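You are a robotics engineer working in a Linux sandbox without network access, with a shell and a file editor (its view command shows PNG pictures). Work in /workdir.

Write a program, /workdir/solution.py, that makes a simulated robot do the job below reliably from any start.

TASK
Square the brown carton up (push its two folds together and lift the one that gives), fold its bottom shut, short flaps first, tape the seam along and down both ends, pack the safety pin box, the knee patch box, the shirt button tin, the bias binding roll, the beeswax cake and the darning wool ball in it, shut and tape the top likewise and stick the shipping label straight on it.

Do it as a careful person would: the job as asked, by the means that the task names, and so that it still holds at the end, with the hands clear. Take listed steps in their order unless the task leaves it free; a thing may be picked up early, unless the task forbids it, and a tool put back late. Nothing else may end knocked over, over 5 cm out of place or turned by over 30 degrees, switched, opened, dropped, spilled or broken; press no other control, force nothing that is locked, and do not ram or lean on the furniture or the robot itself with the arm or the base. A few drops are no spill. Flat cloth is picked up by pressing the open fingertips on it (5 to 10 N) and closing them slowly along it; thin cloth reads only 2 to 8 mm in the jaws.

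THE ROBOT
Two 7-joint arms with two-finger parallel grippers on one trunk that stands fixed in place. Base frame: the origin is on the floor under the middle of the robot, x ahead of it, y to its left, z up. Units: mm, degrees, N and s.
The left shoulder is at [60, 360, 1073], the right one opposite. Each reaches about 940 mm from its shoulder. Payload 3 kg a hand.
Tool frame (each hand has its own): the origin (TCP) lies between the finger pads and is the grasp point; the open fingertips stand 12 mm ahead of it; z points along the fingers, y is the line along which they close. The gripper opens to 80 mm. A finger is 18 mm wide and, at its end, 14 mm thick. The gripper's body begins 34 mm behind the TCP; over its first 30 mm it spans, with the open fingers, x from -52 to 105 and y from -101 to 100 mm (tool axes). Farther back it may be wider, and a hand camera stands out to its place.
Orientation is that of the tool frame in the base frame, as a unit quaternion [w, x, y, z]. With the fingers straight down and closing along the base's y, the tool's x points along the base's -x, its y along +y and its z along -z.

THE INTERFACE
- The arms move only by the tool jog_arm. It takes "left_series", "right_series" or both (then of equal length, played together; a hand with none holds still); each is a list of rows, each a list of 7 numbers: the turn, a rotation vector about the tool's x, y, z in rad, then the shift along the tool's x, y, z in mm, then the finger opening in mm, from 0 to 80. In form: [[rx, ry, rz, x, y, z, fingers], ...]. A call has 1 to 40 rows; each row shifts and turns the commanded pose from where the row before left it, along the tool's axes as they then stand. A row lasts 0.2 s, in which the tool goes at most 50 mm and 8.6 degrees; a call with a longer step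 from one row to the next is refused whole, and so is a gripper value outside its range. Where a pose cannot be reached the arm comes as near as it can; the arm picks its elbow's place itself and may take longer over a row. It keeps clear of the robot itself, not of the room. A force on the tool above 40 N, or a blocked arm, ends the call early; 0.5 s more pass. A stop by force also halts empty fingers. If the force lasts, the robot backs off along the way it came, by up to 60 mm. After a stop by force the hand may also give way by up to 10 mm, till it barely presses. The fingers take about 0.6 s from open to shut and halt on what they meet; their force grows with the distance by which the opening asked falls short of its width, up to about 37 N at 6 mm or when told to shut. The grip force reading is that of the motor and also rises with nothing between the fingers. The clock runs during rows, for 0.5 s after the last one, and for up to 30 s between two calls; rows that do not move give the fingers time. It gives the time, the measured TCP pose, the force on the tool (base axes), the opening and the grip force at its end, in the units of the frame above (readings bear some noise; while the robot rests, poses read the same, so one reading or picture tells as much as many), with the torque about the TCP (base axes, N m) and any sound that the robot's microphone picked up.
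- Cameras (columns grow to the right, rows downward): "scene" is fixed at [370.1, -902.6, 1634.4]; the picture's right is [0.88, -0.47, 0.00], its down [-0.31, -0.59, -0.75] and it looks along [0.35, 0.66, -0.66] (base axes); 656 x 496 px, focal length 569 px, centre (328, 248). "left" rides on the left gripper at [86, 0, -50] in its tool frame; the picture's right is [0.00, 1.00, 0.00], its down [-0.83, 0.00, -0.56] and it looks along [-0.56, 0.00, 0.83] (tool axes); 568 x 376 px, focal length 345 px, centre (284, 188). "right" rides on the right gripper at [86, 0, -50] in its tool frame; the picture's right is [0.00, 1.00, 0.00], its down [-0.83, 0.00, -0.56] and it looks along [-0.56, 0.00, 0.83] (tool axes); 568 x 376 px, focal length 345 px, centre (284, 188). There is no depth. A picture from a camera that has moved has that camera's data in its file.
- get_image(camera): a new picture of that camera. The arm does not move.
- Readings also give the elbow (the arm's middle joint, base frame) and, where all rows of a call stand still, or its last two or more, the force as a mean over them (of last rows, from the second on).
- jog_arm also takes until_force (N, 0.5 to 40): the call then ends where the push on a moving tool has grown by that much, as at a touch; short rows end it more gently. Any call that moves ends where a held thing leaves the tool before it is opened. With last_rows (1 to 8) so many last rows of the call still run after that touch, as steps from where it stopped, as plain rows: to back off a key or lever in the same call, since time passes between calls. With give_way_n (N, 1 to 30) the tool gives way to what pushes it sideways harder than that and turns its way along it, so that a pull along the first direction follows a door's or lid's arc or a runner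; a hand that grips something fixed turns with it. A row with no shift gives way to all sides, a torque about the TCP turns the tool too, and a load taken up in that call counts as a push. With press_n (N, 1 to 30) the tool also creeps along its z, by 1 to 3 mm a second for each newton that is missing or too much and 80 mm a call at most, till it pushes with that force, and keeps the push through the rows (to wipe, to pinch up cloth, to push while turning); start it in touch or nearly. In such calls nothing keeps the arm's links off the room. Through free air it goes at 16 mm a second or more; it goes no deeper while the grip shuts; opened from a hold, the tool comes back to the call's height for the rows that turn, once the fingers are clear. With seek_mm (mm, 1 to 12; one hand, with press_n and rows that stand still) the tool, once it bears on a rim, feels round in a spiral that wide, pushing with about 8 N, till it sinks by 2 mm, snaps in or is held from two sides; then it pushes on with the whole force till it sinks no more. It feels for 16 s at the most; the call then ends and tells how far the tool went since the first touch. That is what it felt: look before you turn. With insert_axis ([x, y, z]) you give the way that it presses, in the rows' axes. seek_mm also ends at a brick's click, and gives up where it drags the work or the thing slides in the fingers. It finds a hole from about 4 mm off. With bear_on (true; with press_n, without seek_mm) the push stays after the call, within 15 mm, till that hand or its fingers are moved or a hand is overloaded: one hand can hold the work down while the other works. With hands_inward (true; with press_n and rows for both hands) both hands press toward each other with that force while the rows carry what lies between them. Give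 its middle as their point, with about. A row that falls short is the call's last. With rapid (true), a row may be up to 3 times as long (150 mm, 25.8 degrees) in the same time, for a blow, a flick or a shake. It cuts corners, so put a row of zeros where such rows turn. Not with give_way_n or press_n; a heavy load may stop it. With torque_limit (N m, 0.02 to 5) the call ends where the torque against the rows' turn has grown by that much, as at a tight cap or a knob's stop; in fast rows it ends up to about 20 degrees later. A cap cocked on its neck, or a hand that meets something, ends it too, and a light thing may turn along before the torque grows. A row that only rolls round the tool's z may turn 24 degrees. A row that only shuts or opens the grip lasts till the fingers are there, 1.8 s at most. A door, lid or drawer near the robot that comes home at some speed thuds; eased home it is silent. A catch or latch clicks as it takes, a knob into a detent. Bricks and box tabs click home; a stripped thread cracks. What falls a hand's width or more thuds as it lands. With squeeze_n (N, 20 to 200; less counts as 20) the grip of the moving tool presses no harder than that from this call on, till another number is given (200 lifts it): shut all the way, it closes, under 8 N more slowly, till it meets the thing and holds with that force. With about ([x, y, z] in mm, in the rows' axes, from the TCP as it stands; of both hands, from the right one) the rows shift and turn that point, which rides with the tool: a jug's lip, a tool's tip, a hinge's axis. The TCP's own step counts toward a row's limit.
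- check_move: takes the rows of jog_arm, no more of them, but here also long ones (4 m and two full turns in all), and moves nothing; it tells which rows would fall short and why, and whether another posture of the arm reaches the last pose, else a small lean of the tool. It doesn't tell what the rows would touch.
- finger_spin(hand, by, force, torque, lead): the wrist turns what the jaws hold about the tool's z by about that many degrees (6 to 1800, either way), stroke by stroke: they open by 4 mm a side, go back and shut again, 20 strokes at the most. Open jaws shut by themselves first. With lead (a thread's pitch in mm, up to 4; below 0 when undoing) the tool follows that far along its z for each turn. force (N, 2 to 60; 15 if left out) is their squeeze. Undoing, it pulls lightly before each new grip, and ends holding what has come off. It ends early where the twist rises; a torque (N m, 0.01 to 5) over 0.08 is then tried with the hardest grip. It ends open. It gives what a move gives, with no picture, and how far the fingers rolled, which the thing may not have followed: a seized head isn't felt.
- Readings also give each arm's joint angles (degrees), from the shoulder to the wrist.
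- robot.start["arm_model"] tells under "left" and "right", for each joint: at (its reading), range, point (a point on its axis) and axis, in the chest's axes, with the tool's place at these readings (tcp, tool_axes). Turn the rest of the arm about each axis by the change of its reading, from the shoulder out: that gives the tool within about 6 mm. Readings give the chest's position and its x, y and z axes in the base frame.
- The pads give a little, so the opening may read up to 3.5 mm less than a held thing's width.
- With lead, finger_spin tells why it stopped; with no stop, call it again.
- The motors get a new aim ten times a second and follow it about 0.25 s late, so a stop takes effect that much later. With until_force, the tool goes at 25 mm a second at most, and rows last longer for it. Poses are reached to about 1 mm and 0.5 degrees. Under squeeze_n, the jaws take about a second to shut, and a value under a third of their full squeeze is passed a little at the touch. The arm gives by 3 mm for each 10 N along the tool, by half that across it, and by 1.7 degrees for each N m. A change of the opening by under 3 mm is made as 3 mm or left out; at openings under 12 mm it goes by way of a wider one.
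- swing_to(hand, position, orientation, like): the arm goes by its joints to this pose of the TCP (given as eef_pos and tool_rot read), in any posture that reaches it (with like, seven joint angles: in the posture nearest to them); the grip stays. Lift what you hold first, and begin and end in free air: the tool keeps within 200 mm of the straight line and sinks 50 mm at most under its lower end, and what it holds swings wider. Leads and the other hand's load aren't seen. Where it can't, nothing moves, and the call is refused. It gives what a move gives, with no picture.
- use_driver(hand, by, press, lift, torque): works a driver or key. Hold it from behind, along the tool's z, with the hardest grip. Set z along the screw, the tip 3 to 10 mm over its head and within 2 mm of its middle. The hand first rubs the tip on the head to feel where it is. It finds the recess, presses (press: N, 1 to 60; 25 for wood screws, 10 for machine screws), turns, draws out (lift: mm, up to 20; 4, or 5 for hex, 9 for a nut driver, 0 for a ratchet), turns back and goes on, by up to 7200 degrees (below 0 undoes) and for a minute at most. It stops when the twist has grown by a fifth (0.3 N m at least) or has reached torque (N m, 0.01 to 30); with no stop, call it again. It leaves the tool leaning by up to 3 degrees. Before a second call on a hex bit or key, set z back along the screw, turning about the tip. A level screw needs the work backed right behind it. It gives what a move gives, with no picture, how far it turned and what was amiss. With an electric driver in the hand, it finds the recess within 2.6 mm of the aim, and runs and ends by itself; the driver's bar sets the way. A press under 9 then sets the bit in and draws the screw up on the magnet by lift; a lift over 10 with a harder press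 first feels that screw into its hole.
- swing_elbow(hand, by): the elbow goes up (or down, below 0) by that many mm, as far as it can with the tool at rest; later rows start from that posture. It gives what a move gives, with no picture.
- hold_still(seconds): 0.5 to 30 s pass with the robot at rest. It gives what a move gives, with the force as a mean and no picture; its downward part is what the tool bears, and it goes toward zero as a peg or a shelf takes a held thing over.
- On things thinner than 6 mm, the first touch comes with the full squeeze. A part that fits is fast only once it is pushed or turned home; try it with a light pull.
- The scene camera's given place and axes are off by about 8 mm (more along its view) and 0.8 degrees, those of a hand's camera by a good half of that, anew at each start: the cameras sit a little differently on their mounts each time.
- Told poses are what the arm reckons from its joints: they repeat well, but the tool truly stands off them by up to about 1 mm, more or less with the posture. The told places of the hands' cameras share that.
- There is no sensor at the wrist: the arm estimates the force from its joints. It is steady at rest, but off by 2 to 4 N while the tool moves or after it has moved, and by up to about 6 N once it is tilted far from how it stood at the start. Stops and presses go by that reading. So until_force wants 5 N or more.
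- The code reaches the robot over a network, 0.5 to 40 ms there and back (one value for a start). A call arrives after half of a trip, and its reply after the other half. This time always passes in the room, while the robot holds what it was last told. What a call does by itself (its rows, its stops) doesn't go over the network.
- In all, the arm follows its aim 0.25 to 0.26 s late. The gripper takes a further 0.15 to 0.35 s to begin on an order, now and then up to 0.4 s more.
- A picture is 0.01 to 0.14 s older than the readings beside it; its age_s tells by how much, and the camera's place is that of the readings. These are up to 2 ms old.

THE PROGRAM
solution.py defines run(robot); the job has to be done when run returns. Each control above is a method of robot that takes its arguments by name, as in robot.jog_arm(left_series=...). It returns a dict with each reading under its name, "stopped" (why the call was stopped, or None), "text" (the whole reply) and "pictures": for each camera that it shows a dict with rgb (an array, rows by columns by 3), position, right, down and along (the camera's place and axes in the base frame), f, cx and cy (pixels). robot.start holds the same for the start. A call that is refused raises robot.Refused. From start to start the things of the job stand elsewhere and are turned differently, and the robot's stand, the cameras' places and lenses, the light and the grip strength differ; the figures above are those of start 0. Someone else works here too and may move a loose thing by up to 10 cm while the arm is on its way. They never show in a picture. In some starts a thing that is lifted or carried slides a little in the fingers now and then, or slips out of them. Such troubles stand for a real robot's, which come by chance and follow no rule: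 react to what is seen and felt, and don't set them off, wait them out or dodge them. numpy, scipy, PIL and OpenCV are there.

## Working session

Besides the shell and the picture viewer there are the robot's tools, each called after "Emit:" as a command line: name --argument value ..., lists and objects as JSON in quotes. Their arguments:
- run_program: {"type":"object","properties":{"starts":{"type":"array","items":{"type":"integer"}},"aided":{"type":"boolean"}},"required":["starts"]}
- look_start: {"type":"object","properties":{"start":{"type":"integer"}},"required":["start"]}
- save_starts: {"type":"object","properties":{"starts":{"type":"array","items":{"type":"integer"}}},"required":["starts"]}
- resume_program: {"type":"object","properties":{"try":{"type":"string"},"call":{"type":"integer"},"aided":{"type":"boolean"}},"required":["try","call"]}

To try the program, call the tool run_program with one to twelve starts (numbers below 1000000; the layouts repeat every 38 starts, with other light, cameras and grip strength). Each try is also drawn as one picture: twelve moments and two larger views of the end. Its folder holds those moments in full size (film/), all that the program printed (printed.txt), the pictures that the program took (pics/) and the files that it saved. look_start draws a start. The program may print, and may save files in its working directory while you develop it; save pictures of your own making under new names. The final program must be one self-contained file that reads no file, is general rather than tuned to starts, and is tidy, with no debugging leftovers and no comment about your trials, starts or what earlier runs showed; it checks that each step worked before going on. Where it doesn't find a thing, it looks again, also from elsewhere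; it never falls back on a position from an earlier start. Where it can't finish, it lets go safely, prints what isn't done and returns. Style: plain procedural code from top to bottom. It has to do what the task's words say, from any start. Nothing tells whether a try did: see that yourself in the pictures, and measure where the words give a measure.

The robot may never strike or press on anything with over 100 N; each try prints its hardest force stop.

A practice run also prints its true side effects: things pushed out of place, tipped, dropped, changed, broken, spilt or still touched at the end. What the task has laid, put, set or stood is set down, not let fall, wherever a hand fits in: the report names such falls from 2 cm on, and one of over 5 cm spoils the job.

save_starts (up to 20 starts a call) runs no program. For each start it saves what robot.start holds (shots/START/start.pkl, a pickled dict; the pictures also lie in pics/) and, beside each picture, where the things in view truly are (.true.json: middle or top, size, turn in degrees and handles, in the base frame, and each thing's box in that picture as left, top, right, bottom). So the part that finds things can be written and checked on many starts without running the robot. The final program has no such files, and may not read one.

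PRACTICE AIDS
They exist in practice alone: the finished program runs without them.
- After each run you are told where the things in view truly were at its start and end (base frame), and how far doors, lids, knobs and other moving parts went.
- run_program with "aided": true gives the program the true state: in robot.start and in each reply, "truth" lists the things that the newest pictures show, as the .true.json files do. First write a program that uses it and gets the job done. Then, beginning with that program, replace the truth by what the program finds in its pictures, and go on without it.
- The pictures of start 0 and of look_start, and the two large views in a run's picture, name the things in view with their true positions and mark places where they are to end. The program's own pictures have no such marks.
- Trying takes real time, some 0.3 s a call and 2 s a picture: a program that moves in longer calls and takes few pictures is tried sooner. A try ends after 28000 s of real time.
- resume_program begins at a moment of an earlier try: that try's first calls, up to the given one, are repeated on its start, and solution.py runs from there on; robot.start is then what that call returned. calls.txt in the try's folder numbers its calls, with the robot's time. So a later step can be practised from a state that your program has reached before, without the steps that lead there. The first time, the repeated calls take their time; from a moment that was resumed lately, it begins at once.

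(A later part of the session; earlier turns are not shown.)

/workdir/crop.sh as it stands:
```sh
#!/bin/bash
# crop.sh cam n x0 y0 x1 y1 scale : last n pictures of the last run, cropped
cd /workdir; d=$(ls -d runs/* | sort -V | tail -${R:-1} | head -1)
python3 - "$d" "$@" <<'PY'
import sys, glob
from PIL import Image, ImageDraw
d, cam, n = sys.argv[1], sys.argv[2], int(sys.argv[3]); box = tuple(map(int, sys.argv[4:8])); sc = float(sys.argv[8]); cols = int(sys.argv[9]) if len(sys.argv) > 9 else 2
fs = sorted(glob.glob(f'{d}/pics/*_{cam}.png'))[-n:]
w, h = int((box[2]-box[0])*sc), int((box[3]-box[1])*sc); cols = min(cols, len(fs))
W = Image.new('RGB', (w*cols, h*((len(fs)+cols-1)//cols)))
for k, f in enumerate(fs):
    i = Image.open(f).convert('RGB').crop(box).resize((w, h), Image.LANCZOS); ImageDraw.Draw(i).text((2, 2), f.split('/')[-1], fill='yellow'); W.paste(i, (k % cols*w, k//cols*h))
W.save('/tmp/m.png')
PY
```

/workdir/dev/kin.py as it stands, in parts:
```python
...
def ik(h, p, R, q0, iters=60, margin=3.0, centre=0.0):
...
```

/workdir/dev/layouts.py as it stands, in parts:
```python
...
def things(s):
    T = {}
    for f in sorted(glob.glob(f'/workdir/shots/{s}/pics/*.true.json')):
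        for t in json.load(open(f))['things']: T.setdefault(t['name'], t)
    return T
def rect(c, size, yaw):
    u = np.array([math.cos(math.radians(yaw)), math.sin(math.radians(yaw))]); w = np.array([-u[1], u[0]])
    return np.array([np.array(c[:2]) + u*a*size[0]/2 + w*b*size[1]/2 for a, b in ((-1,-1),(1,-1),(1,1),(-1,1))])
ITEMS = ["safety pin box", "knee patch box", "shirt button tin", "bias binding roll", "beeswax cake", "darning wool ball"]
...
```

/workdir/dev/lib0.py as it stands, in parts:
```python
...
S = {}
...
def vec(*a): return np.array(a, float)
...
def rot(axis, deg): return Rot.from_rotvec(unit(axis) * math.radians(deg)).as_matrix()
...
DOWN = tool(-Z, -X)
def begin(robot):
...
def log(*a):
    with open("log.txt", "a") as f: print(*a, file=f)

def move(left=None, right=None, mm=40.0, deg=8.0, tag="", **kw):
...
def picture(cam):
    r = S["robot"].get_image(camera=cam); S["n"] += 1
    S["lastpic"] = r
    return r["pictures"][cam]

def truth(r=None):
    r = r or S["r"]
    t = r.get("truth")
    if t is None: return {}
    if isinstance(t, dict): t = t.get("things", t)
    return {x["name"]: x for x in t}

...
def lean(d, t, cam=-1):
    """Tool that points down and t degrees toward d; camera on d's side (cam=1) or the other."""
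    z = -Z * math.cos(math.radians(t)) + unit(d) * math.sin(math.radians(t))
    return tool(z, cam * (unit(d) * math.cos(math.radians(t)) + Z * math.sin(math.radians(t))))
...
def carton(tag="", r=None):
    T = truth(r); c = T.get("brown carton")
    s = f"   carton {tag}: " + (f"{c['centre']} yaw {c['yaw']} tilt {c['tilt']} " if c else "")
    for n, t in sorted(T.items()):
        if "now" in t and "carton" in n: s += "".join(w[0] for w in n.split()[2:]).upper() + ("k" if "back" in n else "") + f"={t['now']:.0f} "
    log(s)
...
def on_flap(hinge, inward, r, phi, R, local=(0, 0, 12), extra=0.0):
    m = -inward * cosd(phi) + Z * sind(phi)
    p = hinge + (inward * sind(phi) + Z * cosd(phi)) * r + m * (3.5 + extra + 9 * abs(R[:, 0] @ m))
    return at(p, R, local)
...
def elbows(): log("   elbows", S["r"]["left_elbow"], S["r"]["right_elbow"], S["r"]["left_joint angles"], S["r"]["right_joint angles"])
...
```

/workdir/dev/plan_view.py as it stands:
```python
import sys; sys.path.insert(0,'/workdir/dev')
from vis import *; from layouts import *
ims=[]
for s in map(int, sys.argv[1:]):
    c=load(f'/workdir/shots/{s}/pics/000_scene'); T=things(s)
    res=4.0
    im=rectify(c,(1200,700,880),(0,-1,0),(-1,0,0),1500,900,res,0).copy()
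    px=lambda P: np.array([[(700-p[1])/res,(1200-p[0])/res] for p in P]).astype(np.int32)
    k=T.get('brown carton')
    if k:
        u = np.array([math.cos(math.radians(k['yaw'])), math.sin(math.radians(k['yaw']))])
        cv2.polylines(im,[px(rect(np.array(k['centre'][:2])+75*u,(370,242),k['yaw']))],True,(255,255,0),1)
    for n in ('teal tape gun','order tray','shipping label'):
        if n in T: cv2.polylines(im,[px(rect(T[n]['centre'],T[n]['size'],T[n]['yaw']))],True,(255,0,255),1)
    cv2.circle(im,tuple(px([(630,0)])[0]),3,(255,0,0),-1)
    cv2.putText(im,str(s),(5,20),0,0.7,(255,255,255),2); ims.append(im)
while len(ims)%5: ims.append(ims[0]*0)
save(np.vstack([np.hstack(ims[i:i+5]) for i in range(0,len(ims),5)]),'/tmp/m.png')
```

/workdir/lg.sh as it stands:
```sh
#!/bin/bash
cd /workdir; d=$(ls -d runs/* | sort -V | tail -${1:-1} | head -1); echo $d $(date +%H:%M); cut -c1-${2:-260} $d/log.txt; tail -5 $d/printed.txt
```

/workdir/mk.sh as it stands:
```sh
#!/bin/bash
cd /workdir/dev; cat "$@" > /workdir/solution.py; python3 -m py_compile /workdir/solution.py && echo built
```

```bash
cd /workdir; ./lg.sh 1 360 | sed 's/|r [^<]*//; s/\] \[[^]]*\] \[/] [/'; ./crop.sh left 18 0 0 568 376 0.5 6
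```

```text
runs/046_start8 23:47
[157] swing t=304 |l 700,200,1199.8 e=0.2/0.2 F=-0.9,0.9,-0.4 g=40.2 
   elbows [209.1, 317.1, 1360.9] [9.1, 13.8, 13.4, 85.4, -28.3, 76.6, -97.6] [43.8, -14.7, -42.9, 111.1, -10.3, 80.1, 3.4]
[158] knee patch box t=308 |l 760,327,1036.5 e=0.7/0.3 F=0.0,2.0,-0.9 g=68.2 
[160]  t=310 |l 760,327,907.5 e=0.7/0.3 F=1.2,2.4,0.1 g=68.2 
[161]  t=312 |l 760,327,907.6 e=0.7/0.3 F=1.1,2.3,0.3 g=47.0 
[162]  t=316 |l 660,52,1100.2 e=0.7/0.2 F=0.2,0.2,-1.7 g=47.0 
   elbows [255.0, 301.8, 1328.0] [0.9, 26.5, 41.5, 86.4, -43.1, 79.2, -74.7] [43.7, -14.7, -42.8, 111.1, -10.3, 80.1, 3.4]
[164]  t=319 |l 661,53,925.2 e=0.9/0.3 F=-1.2,1.4,-0.8 g=47.0 
[165]  t=320 |l 662,48,923.2 e=19.4/1.2 F=-1.4,1.9,-1.5 g=47.0 <the left forearm leant on something, up to 44 N> <hardest press of base, trunk or arm so far: 43 N> <stopped in row 5 (left hand): the arm was blocked (forearm on something outside)>
[166]  t=324 |l 661,53,1098.6 e=1.5/0.4 F=-0.7,0.1,-2.2 g=58.0 <the left forearm leant on something, up to 7 N> <hardest press of base, trunk or arm so far: 43 N>
    [('brown carton', [684.0, 86.0, 927.0], 90), ('safety pin box', [681.0, 374.0, 896.0], 0), ('knee patch box', [663.0, 48.0, 897.0], 0), ('shirt button tin', [839.0, 280.0, 897.0], 0), ('bias binding roll', [728.0, 453.0, 899.0], 0), ('beeswax cake', [807.0, 406.0, 896.0], 0), ('darning wool ball', [886.0, 359.0, 901.0], 0)]
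[168] shirt button tin t=327 |l 839,280,1035.5 e=0.6/0.4 F=0.1,1.6,-1.2 g=70.0 <hardest press of base, trunk or arm so far: 43 N>
[170]  t=330 |l 838,281,905.0 e=1.5/0.4 F=0.3,1.3,-0.4 g=70.0 <hardest press of base, trunk or arm so far: 43 N>
[171]  t=331 |l 838,281,905.1 e=1.4/0.4 F=0.3,1.4,-0.5 g=49.0 <hardest press of base, trunk or arm so far: 43 N>
[172]  t=339 |l 621,-5,1098.2 e=2.0/0.3 F=-0.6,1.6,-1.3 g=49.0 <hardest press of base, trunk or arm so far: 43 N>
   elbows [258.1, 306.0, 1327.0] [4.4, 25.3, 27.6, 84.7, 14.0, 75.7, 81.0] [43.6, -14.7, -42.6, 111.1, -10.3, 80.1, 3.4]
[174]  t=342 |l 620,-4,923.1 e=1.5/0.3 F=0.1,1.5,-1.5 g=49.0 <hardest press of base, trunk or arm so far: 43 N>
[175]  t=344 |l 620,-4,903.3 e=0.5/0.2 F=-0.6,2.7,-0.5 g=49.0 <hardest press of base, trunk or arm so far: 43 N> <stopped in row 5 (left hand): the force on the tool changed by as much as was asked>
[176]  t=347 |l 620,-4,1100.4 e=0.4/0.1 F=-0.7,3.4,-0.6 g=60.0 <hardest press of base, trunk or arm so far: 43 N>
    [('brown carton', [684.0, 86.0, 929.0], 90), ('safety pin box', [681.0, 374.0, 896.0], 0), ('knee patch box', [663.0, 48.0, 897.0], 1), ('shirt button tin', [619.0, -5.0, 895.0], 0), ('bias binding roll', [728.0, 453.0, 899.0], 0), ('beeswax cake', [807.0, 406.0, 896.0], 0), ('darning wool ball', [886.0, 359.0, 901.0], 0)]
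[178] safety pin box t=354 |l 681,373,1035.3 e=1.7/0.4 F=0.9,0.8,0.0 g=64.0 <hardest press of base, trunk or arm so far: 43 N>
[180]  t=356 |l 680,374,905.3 e=1.8/0.3 F=0.2,1.3,1.0 g=64.0 <hardest press of base, trunk or arm so far: 43 N>
[181]  t=358 |l 680,374,905.2 e=1.8/0.2 F=0.2,1.7,0.5 g=43.0 <hardest press of base, trunk or arm so far: 43 N>
[182]  t=362 |l 661,52,1100.6 e=1.3/0.2 F=-0.5,1.0,-0.6 g=43.0 <hardest press of base, trunk or arm so far: 43 N>
   elbows [267.1, 313.0, 1321.1] [-4.5, 29.7, 49.9, 85.3, -47.7, 82.3, -72.8] [43.4, -14.7, -42.5, 111.2, -10.3, 80.1, 3.4]
[184]  t=364 |l 661,53,948.8 e=0.6/0.3 F=-1.2,0.4,-1.3 g=43.0 <hardest press of base, trunk or arm so far: 43 N>
[185]  t=366 |l 662,53,930.0 e=2.9/0.2 F=0.1,1.0,-0.3 g=42.8 <hardest press of base, trunk or arm so far: 43 N> <stopped in row 5 (left hand): the force on the tool changed by as much as was asked>
[186]  t=369 |l 659,53,1100.8 e=1.4/0.2 F=-1.3,0.9,-1.2 g=53.8 <hardest press of base, trunk or arm so far: 43 N>
    [('brown carton', [684.0, 86.0, 927.0], 90), ('safety pin box', [662.0, 54.0, 921.0], 0), ('knee patch box', [663.0, 48.0, 897.0], 0), ('shirt button tin', [619.0, -5.0, 896.0], 1), ('bias binding roll', [728.0, 453.0, 899.0], 0), ('beeswax cake', [807.0, 406.0, 896.0], 0), ('darning wool ball', [886.0, 359.0, 901.0], 0)]
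[188] beeswax cake t=372 |l 805,406,1034.2 e=1.8/0.2 F=-0.2,1.3,1.0 g=61.8 <hardest press of base, trunk or arm so far: 43 N>
[190]  t=374 |l 805,406,904.9 e=1.9/0.3 F=0.0,1.3,-0.2 g=61.8 <hardest press of base, trunk or arm so far: 43 N>
[191]  t=376 |l 805,406,904.7 e=1.8/0.3 F=-0.5,1.4,-1.0 g=44.2 <hardest press of base, trunk or arm so far: 43 N>
[192]  t=384 |l 620,-5,1100.3 e=0.6/0.4 F=0.4,1.9,0.0 g=44.2 <hardest press of base, trunk or arm so far: 43 N>
   elbows [262.0, 319.9, 1326.1] [-2.6, 26.6, 36.7, 85.5, 9.8, 74.4, 83.3] [43.3, -14.6, -42.4, 111.1, -10.2, 80.0, 3.3]
[194]  t=386 |l 620,-5,946.8 e=0.7/0.4 F=-0.4,1.0,-0.4 g=44.2 <hardest press of base, trunk or arm so far: 43 N>
[195]  t=388 |l 620,-5,927.3 e=2.0/0.3 F=0.3,2.3,2.5 g=44.2 <hardest press of base, trunk or arm so far: 43 N>
[196]  t=391 |l 619,-5,1101.1 e=1.4/0.3 F=-0.2,1.6,-0.4 g=52.2 <hardest press of base, trunk or arm so far: 43 N>
    [('brown carton', [684.0, 86.0, 927.0], 90), ('safety pin box', [662.0, 54.0, 921.0], 0), ('knee patch box', [663.0, 48.0, 897.0], 0), ('shirt button tin', [619.0, -5.0, 896.0], 1), ('bias binding roll', [728.0, 453.0, 899.0], 0), ('beeswax cake', [619.0, -6.0, 919.0], 1), ('darning wool ball', [886.0, 359.0, 901.0], 0)]
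[198] bias binding roll t=398 |l 728,453,1037.5 e=0.7/0.2 F=0.5,0.7,-0.9 g=70.2 <hardest press of base, trunk or arm so far: 43 N>
[200]  t=400 |l 728,452,907.9 e=1.1/0.0 F=0.3,1.4,-0.7 g=70.2 <hardest press of base, trunk or arm so far: 43 N>
[201]  t=402 |l 727,453,907.7 e=1.0/0.2 F=0.0,1.5,-0.7 g=49.5 <hardest press of base, trunk or arm so far: 43 N>
[202]  t=405 |l 660,52,1100.9 e=1.0/0.2 F=-0.9,0.5,-1.7 g=49.5 <hardest press of base, trunk or arm so far: 43 N>
   elbows [265.1, 313.9, 1322.9] [-4.9, 29.2, 49.9, 86.0, -47.3, 81.7, -72.9] [43.2, -14.6, -42.3, 111.2, -10.2, 80.0, 3.3]
[204]  t=407 |l 660,52,974.3 e=1.0/0.1 F=-1.0,0.0,-1.4 g=49.5 <hardest press of base, trunk or arm so far: 43 N>
[205]  t=409 |l 660,53,954.4 e=1.9/0.2 F=-1.3,1.4,-0.8 g=49.5 <hardest press of base, trunk or arm so far: 43 N> <stopped in row 5 (left hand): the force on the tool changed by as much as was asked>
[206]  t=412 |l 660,53,1100.1 e=0.4/0.2 F=-0.6,0.8,-0.8 g=60.5 <hardest press of base, trunk or arm so far: 43 N>
    [('brown carton', [684.0, 86.0, 927.0], 90), ('safety pin box', [662.0, 54.0, 921.0], 0), ('knee patch box', [663.0, 48.0, 897.0], 0), ('shirt button tin', [619.0, -5.0, 896.0], 1), ('bias binding roll', [661.0, 53.0, 946.0], 0), ('beeswax cake', [619.0, -6.0, 919.0], 1), ('darning wool ball', [886.0, 359.0, 901.0], 0)]
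[208] darning wool ball t=416 |l 885,358,1037.4 e=1.0/0.1 F=-0.5,1.3,-0.5 g=72.5 <hardest press of base, trunk or arm so far: 43 N>
[210]  t=418 |l 886,359,908.0 e=1.1/0.1 F=0.3,0.9,-0.6 g=72.5 <hardest press of base, trunk or arm so far: 43 N>
[211]  t=421 |l 886,360,908.3 e=1.7/0.2 F=1.6,1.7,2.6 g=37.8 <hardest press of base, trunk or arm so far: 43 N>
[212]  t=428 |l 620,-5,1098.6 e=1.5/0.2 F=-0.1,2.2,0.6 g=35.0 <hardest press of base, trunk or arm so far: 43 N>
   elbows [266.0, 322.1, 1324.1] [-3.7, 27.4, 38.2, 85.1, 8.9, 74.7, 83.9] [43.0, -14.6, -42.2, 111.1, -10.1, 80.0, 3.2]
[214]  t=431 |l 620,-5,971.8 e=0.7/0.2 F=-0.9,1.5,-0.8 g=35.0 <hardest press of base, trunk or arm so far: 43 N>
[215]  t=433 |l 621,-4,952.9 e=2.6/0.3 F=0.9,1.5,0.4 g=35.0 <hardest press of base, trunk or arm so far: 43 N> <stopped in row 5 (left hand): the force on the tool changed by as much as was asked>
[216]  t=436 |l 619,-5,1099.7 e=1.0/0.1 F=0.9,1.9,-0.6 g=62.0 <hardest press of base, trunk or arm so far: 43 N>
    [('brown carton', [684.0, 86.0, 927.0], 90), ('safety pin box', [662.0, 54.0, 921.0], 0), ('knee patch box', [663.0, 48.0, 897.0], 0), ('shirt button tin', [619.0, -5.0, 896.0], 1), ('bias binding roll', [661.0, 53.0, 946.0], 0), ('beeswax cake', [620.0, -6.0, 919.0], 1), ('darning wool ball', [621.0, -4.0, 946.0], 1)]
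   carton : [684.0, 86.0, 927.0] yaw -36.0 tilt 90 BBFk=90 BTFk=-77 BWk=91 FTF=-77 LTF=0 LW=89 RTF=1 RW=89 
```

View /tmp/m.png

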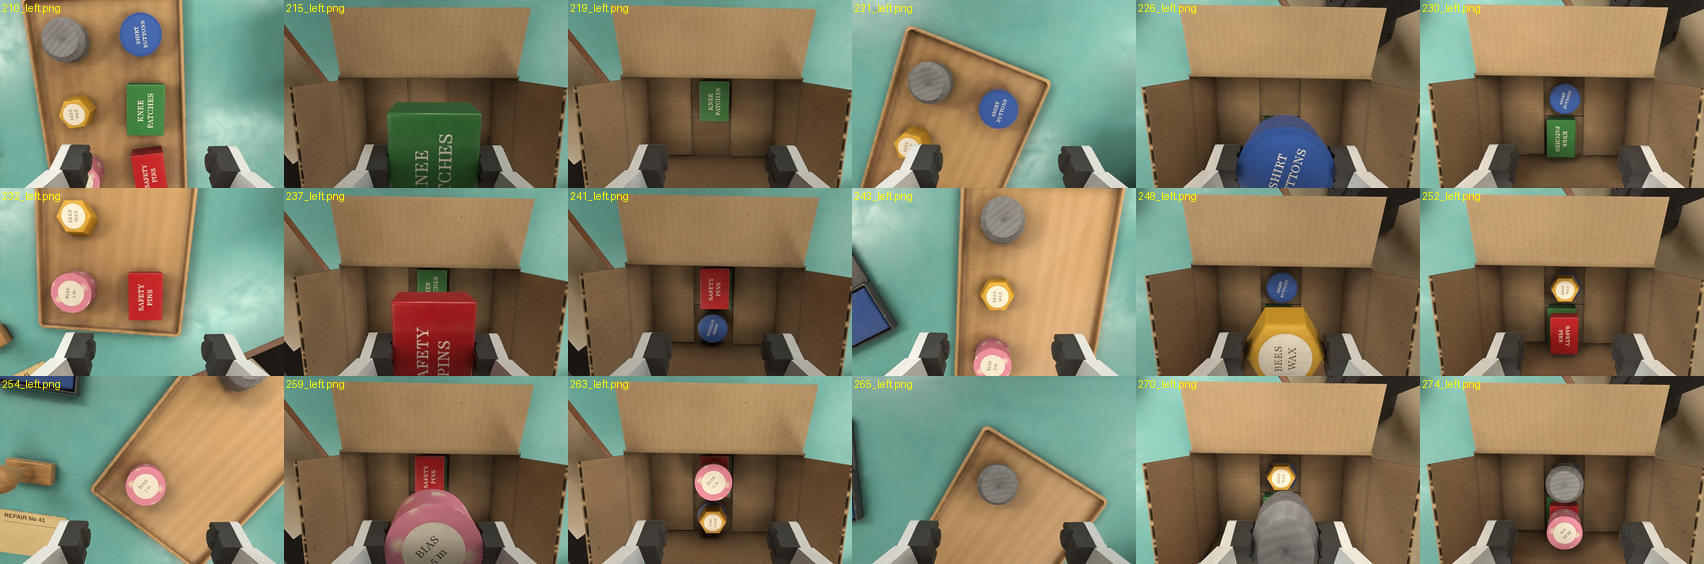

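```bash
cd /workdir/dev; cat > lanes.py <<'EOF'
from layouts import *
def R2(d): a=math.radians(d); return np.array([[math.cos(a),-math.sin(a)],[math.sin(a),math.cos(a)]])
def layout(s):
    T=things(s); k=T['brown carton']; u=R2(k['yaw'])[:,0]
    nom=np.array(k['centre'][:2])+75*u
    its=np.array([T[i]['centre'][:2] for i in ITEMS]); tray=rect(its.mean(0),(300,200),T[ITEMS[0]]['yaw']-4)
    g=T['teal tape gun']; G=lambda x,y: np.array(g['centre'][:2])+R2(g['yaw'])@[x,y]
    return dict(nom=nom,yaw=k['yaw'],tray=tray,roll=G(35.5,8.5),handle=G(-94,-18),gun=G(0,0),gyaw=g['yaw'],label=np.array(T['shipping label']['centre'][:2]),lyaw=T['shipping label']['yaw'],c=np.array(k['centre'][:2]))
if __name__=='__main__':
  for s in range(38):
    try: L=layout(s)
    except KeyError as e: print(s,'missing',e); continue
    i=L['tray'][:,1].argmin()
    print(s,'nom',L['nom'].round(),L['yaw'],'roll',L['roll'].round(),'tray corner',L['tray'][i].round(),'trayx',L['tray'][:,0].min().round(),'lane',round(L['roll'][1]+54),round(L['tray'][i,1]),'label',L['label'],L['lyaw'])
EOF
python3 lanes.py; python3 plan_view.py 0 1 2 3 4 5 6 7 8 9 10 11 12 13 14 15 16 17 18 19
```

```text
0 missing 'teal tape gun'
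1 nom [ 665. -164.] -75.0 roll [ 686. -425.] tray corner [704.  59.] trayx 636.0 lane -371 59 label [ 610. -585.] -111.0
2 missing 'teal tape gun'
3 nom [727.   2.] -80.0 roll [ 787. -329.] tray corner [680. 231.] trayx 615.0 lane -275 231 label [ 722. -508.] -102.0
4 missing 'teal tape gun'
5 missing 'teal tape gun'
6 missing 'teal tape gun'
7 nom [685. -85.] -90.0 roll [ 746. -360.] tray corner [689. 177.] trayx 654.0 lane -306 177 label [ 634. -510.] -90.0
8 nom [699.  -5.] -54.0 roll [ 763. -325.] tray corner [861. 204.] trayx 603.0 lane -271 204 label [ 669. -505.] -89.0
9 nom [615.   2.] 30.0 roll [ 582. -428.] tray corner [476. 179.] trayx 455.0 lane -374 179 label [ 506. -598.] -120.0
10 missing 'brown carton'
11 nom [731.   0.] -90.0 roll [ 737. -268.] tray corner [567. 278.] trayx 536.0 lane -214 278 label [ 604. -435.] -89.0
12 missing 'brown carton'
13 missing 'teal tape gun'
14 missing 'teal tape gun'
15 nom [601. -45.] -72.0 roll [ 632. -312.] tray corner [696. 195.] trayx 499.0 lane -258 195 label [ 567. -488.] -97.0
16 missing 'teal tape gun'
17 missing 'teal tape gun'
18 nom [639. -82.] -54.0 roll [ 682. -361.] tray corner [819. 151.] trayx 541.0 lane -307 151 label [ 577. -530.] -103.0
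19 missing 'teal tape gun'
20 missing 'teal tape gun'
21 missing 'teal tape gun'
22 missing 'brown carton'
23 nom [619.   7.] -79.0 roll [ 665. -286.] tray corner [569. 221.] trayx 535.0 lane -232 221 label [ 488. -450.] -84.0
24 missing 'teal tape gun'
25 missing 'brown carton'
26 missing 'shipping label'
27 missing 'teal tape gun'
28 missing 'teal tape gun'
29 nom [661.   3.] -78.0 roll [ 751. -262.] tray corner [625. 246.] trayx 598.0 lane -208 246 label [ 600. -431.] -111.0
30 nom [ 592. -171.] -88.0 roll [ 659. -417.] tray corner [471. 151.] trayx 460.0 lane -363 151 label [ 485. -593.] -92.0
31 missing 'teal tape gun'
32 missing 'teal tape gun'
33 missing 'brown carton'
34 nom [ 694. -200.] -100.0 roll [ 809. -461.] tray corner [600.  33.] trayx 593.0 lane -407 33 label [ 641. -643.] -74.0
35 missing 'teal tape gun'
36 missing 'teal tape gun'
37 missing 'teal tape gun'
```

View /tmp/m.png

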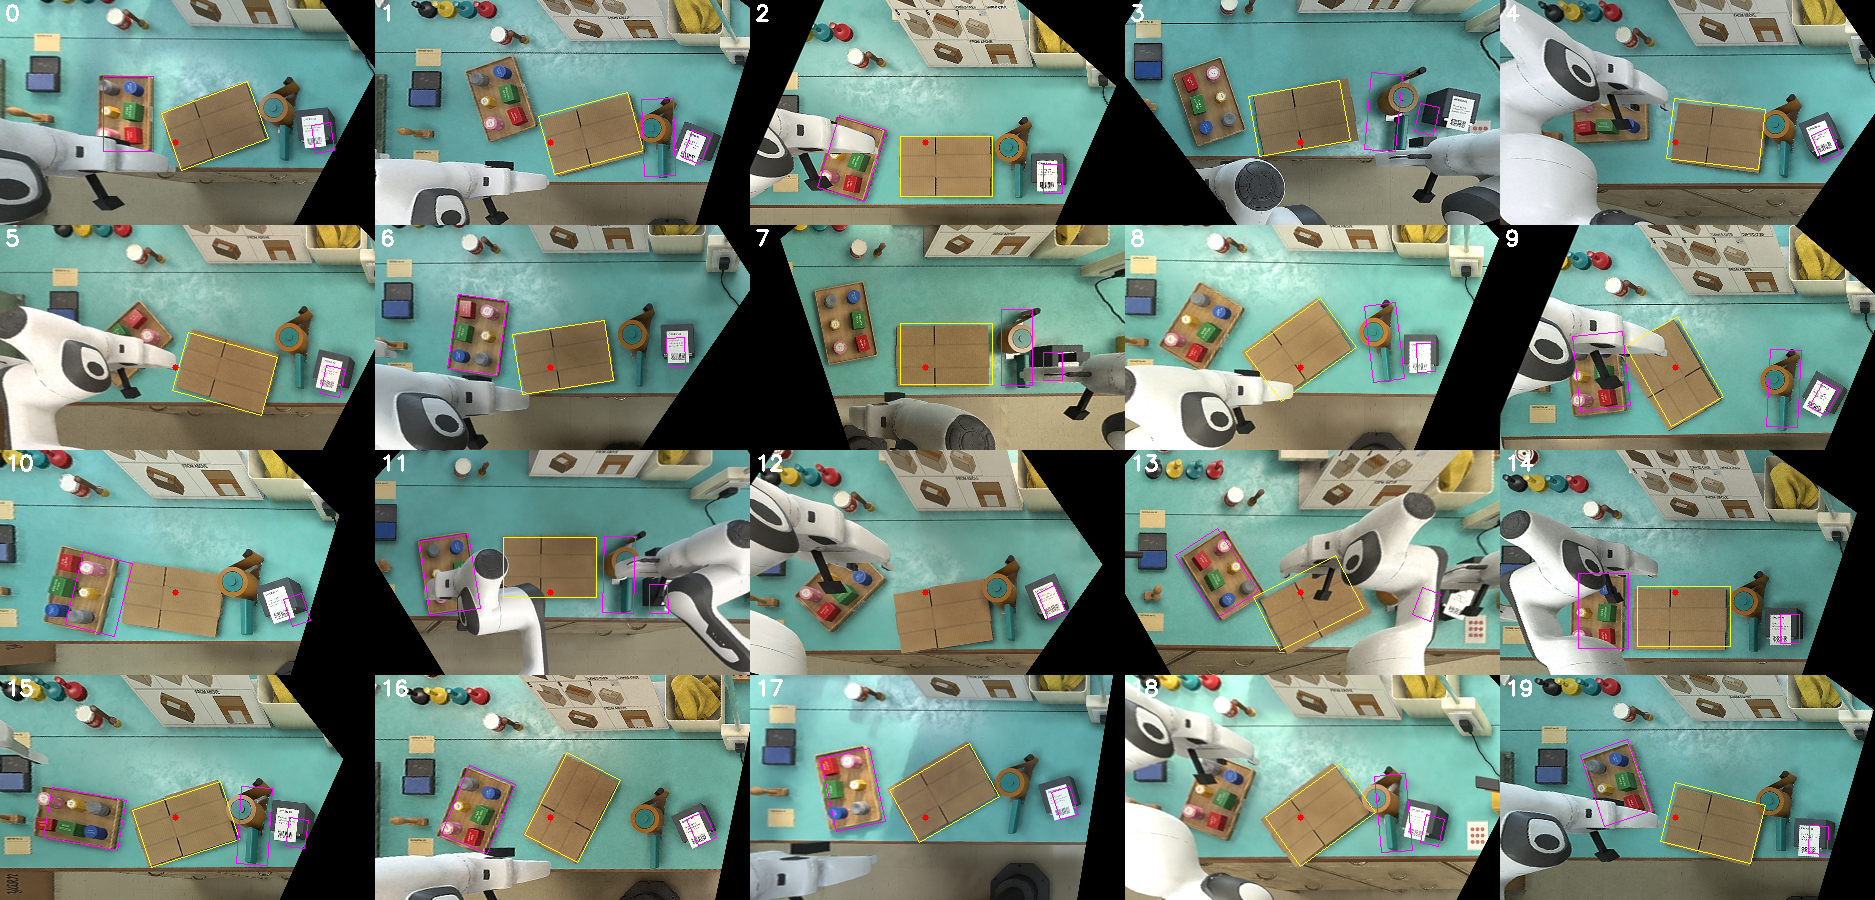

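```bash
cd /workdir/dev; cat > th.py <<'EOF'
from kin import *
exec(open('lib0.py').read())
def good(h,p,R,j7):
    sg=1 if h=='left' else -1
    az=math.degrees(math.atan2(p[1]-360*sg,p[0]-60))
    best=None
    for j in (-170,-100,-45,20,90):
        q,e,a=ik(h,p,R,np.array([az,30,0,85,0,70,j]),margin=1)
        if e<1 and a<1 and (best is None or abs(q[2])<abs(best[2])): best=q
    return best
for C in (vec(640,-115,0),vec(670,20,0),vec(600,-20,0)):
  for th in (-45,45):
    n=rot(Z,th)@X; s=np.cross(Z,n); print(C[:2],th)
    for side in (1,-1):
        for z in (905,1100):
            q=good('left',C+side*n*35+Z*z,lean(side*n,25,1),0); print('   pack',side,z,None if q is None else q.round())
    for nm,d,r in (('long',n,75),('short',s,110)):
        d=d*np.sign(d[1])
        for h,sd in (('left',1),('right',-1)):
            for rr,z,t in ((r-10,1110,20),(r+65,990,10)):
                q=good(h,C+sd*d*rr+Z*z,lean(-sd*d,t,-1),0)
                if q is None or q[3]<50: print('   ',nm,h,rr,None if q is None else q.round())
EOF
python3 th.py
```

```text
[ 640. -115.] -45
   pack 1 905 [  19.   46.   25.   87.  -28.   27. -170.]
   pack 1 1100 [  11.   35.   37.   80.  -24.   48. -173.]
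   pack -1 905 None
   pack -1 1100 None
    short left 100 None
    short left 175 None
[ 640. -115.] 45
   pack 1 905 [ 29.  50.  20.  72. -44.  66. -73.]
   pack 1 1100 [ 25.  44.  33.  56. -47.  88. -82.]
   pack -1 905 [29. 50. 12. 69. 17. 66. 74.]
   pack -1 1100 [26. 45. 18. 51. 12. 88. 84.]
    long left 65 None
    long left 140 [  19.   56.   16.   45.   -4.   83. -106.]
[670.  20.] -45
   pack 1 905 [   8.   37.   23.  103.  -15.   19. -188.]
   pack 1 1100 [   2.   23.   30.   95.   -7.   41. -192.]
   pack -1 905 [ 27.  47.   5.  69.  -9.  88. -12.]
   pack -1 1100 [ 26.  48.  11.  41. -14. 117. -14.]
    long right 65 [  23.   50.   -4.   38.   21.  101. -112.]
    short left 100 [  12.   53.   13.   32.    8.  104. -113.]
    short left 175 [  11.   53.    7.   48.    3.   84. -120.]
[670.  20.] 45
   pack 1 905 [ 26.  37.   6.  93. -37.  50. -81.]
   pack 1 1100 [ 18.  26.  18.  82. -35.  71. -90.]
   pack -1 905 [19. 40.  9. 85. 20. 65. 62.]
   pack -1 1100 [17. 32. 12. 71. 18. 86. 70.]
    short right 100 None
    short right 175 [  15.   60.    5.   36.    5.   89. -118.]
[600. -20.] -45
   pack 1 905 [  12.   32.   23.  112.  -21.   15. -177.]
   pack 1 1100 [   2.   16.   36.  105.   -8.   37. -185.]
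   pack -1 905 [ 23.  41.  17.  83. -14.  83.  -2.]
   pack -1 1100 [ 19.  35.  26.  64. -16. 109.  -2.]
[600. -20.] 45
   pack 1 905 [ 21.  33.  19. 101. -45.  54. -69.]
   pack 1 1100 [ 11.  21.  33.  91. -38.  73. -81.]
   pack -1 905 [24. 33. 10. 98. 22. 57. 64.]
   pack -1 1100 [18. 22. 16. 86. 19. 78. 74.]
```

```bash
cd /workdir; cat > dev/e34.py <<'EOF'
RESUME = ("041_start8", 148)
e = rot(Z, 4) @ Y; l = rot(Z, 4) @ X
def go(robot):
    begin(robot)
    def see(): picture("scene"); carton("", S["lastpic"])
    up = lambda w, d: (w[0] + Z * d, *w[1:])
    C = vec(640, 23, 0)
    move(right=[(None, None, 30)] * 3 + [(S["cmd"]["right"][0] + Z * 50,)])
    def splay(d, half, z, top):
        def out(side, phi, r=58):
            t = np.interp(phi, (0, 60, 120), (20, 20, 0))
            return (*on_flap(C + side * d * half + Z * z, side * d, r, phi, lean(-side * d, t, -1), extra=-3.5), 40)
        move(right=[up(out(-1, -10), 45)]); move(left=[up(out(1, -10), 100), up(out(1, -10), 45)]); elbows()
        move(left=[out(1, -10)], right=[out(-1, -10)], mm=15)
        way = list(range(0, top + 1, 10)); way += list(range(top - 10, top // 2 - 11, -10))
        move(left=[out(1, phi) for phi in way], right=[out(-1, phi) for phi in way], mm=8, deg=4)
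        move(left=[(out(1, way[-1])[0] * (1, 1, 0) + Z * 1090,)], right=[(out(-1, way[-1])[0] * (1, 1, 0) + Z * 1090,), (vec(400, -480, 1200), DOWN)]); see()
    splay(e, 110, 971.5, 100)
    n = rot(Z, 60) @ X
    def hold(th, dz=0, t=15, g=0):
        d = rot(Z, th) @ X; s = np.cross(Z, d)
        return C + d * 77 + Z * (1033 + dz), lean(-s, t, -1), g
    move(left=[hold(4, 50, g=40), hold(4, g=40)]); elbows()
    move(left=[(None, None, 0)])
    move(left=[hold(4, 8, g=0)] + [hold(th, 8) for th in range(12, 61, 8)] + [hold(60, -1)], mm=10, deg=4); elbows()
    move(left=[(None, None, 30)] * 3 + [hold(60, 60, g=30), (vec(700, 250, 1150),)])
    splay(n, 75.25, 975.5, 150)
    items = {"safety pin box": (681, 374, -27, 44, 22), "knee patch box": (760, 327, -35, 48, 26), "shirt button tin": (839, 280, -10, 50, 24),
             "bias binding roll": (728, 453, 8, 50, 28), "beeswax cake": (807, 406, -27, 42, 22), "darning wool ball": (886, 359, 0, 52, 32)}
    top = {1: 883.5, -1: 883.5}
    for name, side in (("knee patch box", 1), ("shirt button tin", -1), ("safety pin box", 1), ("beeswax cake", -1), ("bias binding roll", 1), ("darning wool ball", -1)):
        x, y, yaw, w, H = items[name]; R = lean(rot(Z, yaw) @ X, 23, 1); h = min(H - 3, 22)
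        P = vec(x, y, 885 + h)
        move(left=[(P + Z * 190, R, w + 20), (P, R)], tag=name)
        move(left=[(None, None, 0)], squeeze_n=20)
        R2 = lean(side * n, 23, 1); Q = C + side * n * 35 + Z * (top[side] + h)
        move(left=[(P + Z * 190, R), (vec(Q[0], Q[1], 1080), R2), (Q + Z * 20,)])
        move(left=[(Q - Z * 1,)], mm=5, until_force=6)
        move(left=[(None, None, w + 10)] * 3 + [(vec(Q[0], Q[1], 1080),)], mm=20)
        top[side] += H
    picture("left"); log("   ", [(k, v["centre"], v.get("tilt")) for k, v in truth(S["lastpic"]).items() if k in items or k == "brown carton"])
    see()
EOF
./mk.sh lib0.py e34.py
```

```text
built
```

Emit:
resume_program --try "041_start8" --call 148 --aided true

```text
start 8: the program ran to its end; ended at 445 s after 52 calls; force stops 0; side effects: none; picture: runs/047_start8/film.png
truly, at the start (base frame, mm): brown carton middle [655.0, 56.0, 882.0], turned -54.0 degrees; safety pin box middle [681.0, 374.0, 896.0], turned -27.0 degrees; brown carton inside top [623.0, 33.0, 958.0], turned -54.0 degrees; knee patch box middle [760.0, 327.0, 898.0], turned -35.0 degrees; shirt button tin middle [839.0, 280.0, 897.0], turned -27.0 degrees; bias binding roll middle [728.0, 453.0, 899.0], turned -35.0 degrees; beeswax cake middle [807.0, 406.0, 896.0], turned -27.0 degrees; darning wool ball middle [886.0, 359.0, 901.0], turned -35.0 degrees; shipping label middle [669.0, -505.0, 955.0], turned -89.0 degrees; brown carton back bottom flap middle [675.0, -115.0, 891.0], turned to 0.0 degrees (shut 90.0, open 0.0); brown carton front bottom flap middle [587.0, 7.0, 882.0], turned to 0.0 degrees (shut 90.0, open 0.0); brown carton left bottom flap middle [570.0, 37.0, 888.0], turned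 to 0.0 degrees (shut 90.0, open 0.0); brown carton back wall middle [743.0, -65.0, 891.0], turned to 178.0 degrees (shut 90.0, open 0.0); brown carton left wall middle [635.0, 84.0, 888.0], turned to 2.0 degrees (shut 90.0, open 0.0); teal tape gun middle [729.0, -338.0, 909.0], turned 7.0 degrees; brown carton back top flap middle [811.0, -16.0, 891.0], turned to 0.0 degrees (shut 90.0, open 0.0)
truly, at the end (base frame, mm): brown carton middle [679.0, 90.0, 927.0], turned -30.0 degrees; safety pin box middle [659.0, 55.0, 921.0], turned 60.0 degrees; knee patch box middle [659.0, 55.0, 897.0], turned 60.0 degrees; shirt button tin middle [623.0, -8.0, 896.0], turned -136.0 degrees; bias binding roll middle [660.0, 55.0, 946.0], turned 17.0 degrees; beeswax cake middle [624.0, -9.0, 919.0], turned -120.0 degrees; darning wool ball middle [623.0, -8.0, 946.0], turned -156.0 degrees; shipping label middle [669.0, -505.0, 955.0], turned -89.0 degrees; brown carton back top flap middle [586.0, -76.0, 984.0], turned to -76.4 degrees (shut 90.0, open 0.0); brown carton back wall middle [604.0, -44.0, 929.0], turned to 90.8 degrees (shut 90.0, open 0.0); brown carton left top flap middle [520.0, 92.0, 996.0], turned to -46.8 degrees (shut 90.0, open 0.0); brown carton right top flap middle [763.0, -46.0, 995.0], turned to -47.8 degrees (shut 90.0, open 0.0); brown carton front top flap middle [697.0, 122.0, 984.0], turned to -72.8 degrees (shut 90.0, open 0.0); brown carton left wall middle [544.0, 78.0, 928.0], turned to 89.2 degrees (shut 90.0, open 0.0); brown carton right wall middle [738.0, -33.0, 928.0], turned to 89.2 degrees (shut 90.0, open 0.0); brown carton back bottom flap middle [623.0, -12.0, 882.0], turned to 89.5 degrees (shut 90.0, open 0.0)
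truly, parts that move: brown carton back bottom flap turns from 90 (shut) to 0 (open) degrees: 0 at the start, 0 to 89.5 on the way, 89.5 at the end; brown carton front bottom flap turns from 90 (shut) to 0 (open) degrees: 0 at the start, 0 to 89.9 on the way, 89.8 at the end; brown carton left bottom flap turns from 90 (shut) to 0 (open) degrees: 0 at the start, 0 to 89.7 on the way, 89.7 at the end; brown carton back wall turns from 90 (shut) to 0 (open) degrees: 178 at the start, 90.7 to 178 on the way, 90.8 at the end; brown carton left wall turns from 90 (shut) to 0 (open) degrees: 2 at the start, 2 to 89.3 on the way, 89.2 at the end; brown carton back top flap turns from 90 (shut) to 0 (open) degrees: 0 at the start, -112.5 to 1.3 on the way, -76.4 at the end; brown carton front top flap turns from 90 (shut) to 0 (open) degrees: 0.2 at the start, -106.6 to 0.5 on the way, -72.8 at the end; brown carton right top flap turns from 90 (shut) to 0 (open) degrees: 0.6 at the start, -48 to 0.6 on the way, -47.8 at the end
```

```bash
cd /workdir; ./lg.sh 1 300 | grep -v "^\[.*g=[0-9.]*$"; ./crop.sh scene 3 100 50 500 350 0.9 3
```

```text
runs/047_start8 23:53
   elbows [185.0, 332.0, 1373.0] [216.0, -314.8, 1356.9] [1.3, 8.7, 18.0, 108.9, 19.2, 56.2, -77.0] [9.0, 15.3, 13.8, 99.7, 17.6, 60.5, -79.7]
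   carton : [717.0, 28.0, 927.0] yaw -87.0 tilt 90 BTFk=1 BWk=91 FBF=90 FTF=0 LBF=90 LTF=-47 LW=89 
   elbows [289.1, 291.0, 1295.9] [-48.0, -322.1, 1379.1] [10.8, 32.8, 17.2, 81.2, 4.5, 59.9, -63.1] [-19.4, -35.1, 0.2, 133.0, 0.0, 82.4, -19.4]
   elbows [219.0, 300.1, 1351.9] [-48.0, -322.1, 1379.1] [18.0, 16.8, 5.6, 106.4, 0.3, 42.0, -7.1] [-19.4, -35.1, 0.2, 133.0, 0.0, 82.4, -19.4]
   elbows [261.0, 313.0, 1325.9] [173.8, -311.9, 1375.0] [6.9, 24.9, 15.9, 83.6, 13.6, 75.7, -102.2] [9.4, 8.0, 20.4, 112.0, 10.3, 44.1, -37.5]
   carton : [679.0, 90.0, 927.0] yaw -30.0 tilt 90 FBF=90 FTF=-73 LBF=90 LTF=-47 LW=89 RTF=-48 RW=89 
[170]  t=343 |l 658,54,907.5 e=3.4/0.2 F=-0.3,0.8,-1.1 g=47.0 |r 403,-481,1201.0 e=3.2/0.3 F=-1.1,-0.2,-1.6 g=40.2 <stopped in row 5 (left hand): the force on the tool changed by as much as was asked>
[192]  t=423 |l 658,53,952.8 e=0.9/0.3 F=-1.2,-0.5,-0.5 g=49.8 |r 403,-481,1201.2 e=0.2/0.0 F=-0.3,-0.2,-0.9 g=40.2 <stopped in row 5 (left hand): the force on the tool changed by as much as was asked>
    [('brown carton', [679.0, 90.0, 927.0], 90), ('safety pin box', [659.0, 55.0, 921.0], 0), ('knee patch box', [659.0, 55.0, 897.0], 0), ('shirt button tin', [623.0, -8.0, 896.0], 1), ('bias binding roll', [660.0, 55.0, 946.0], 0), ('beeswax cake', [624.0, -9.0, 919.0], 1), ('darning wool ball', [
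   carton : [679.0, 90.0, 927.0] yaw -30.0 tilt 90 BTFk=-76 BWk=91 FTF=-73 LTF=-47 LW=89 RTF=-48 RW=89 
```

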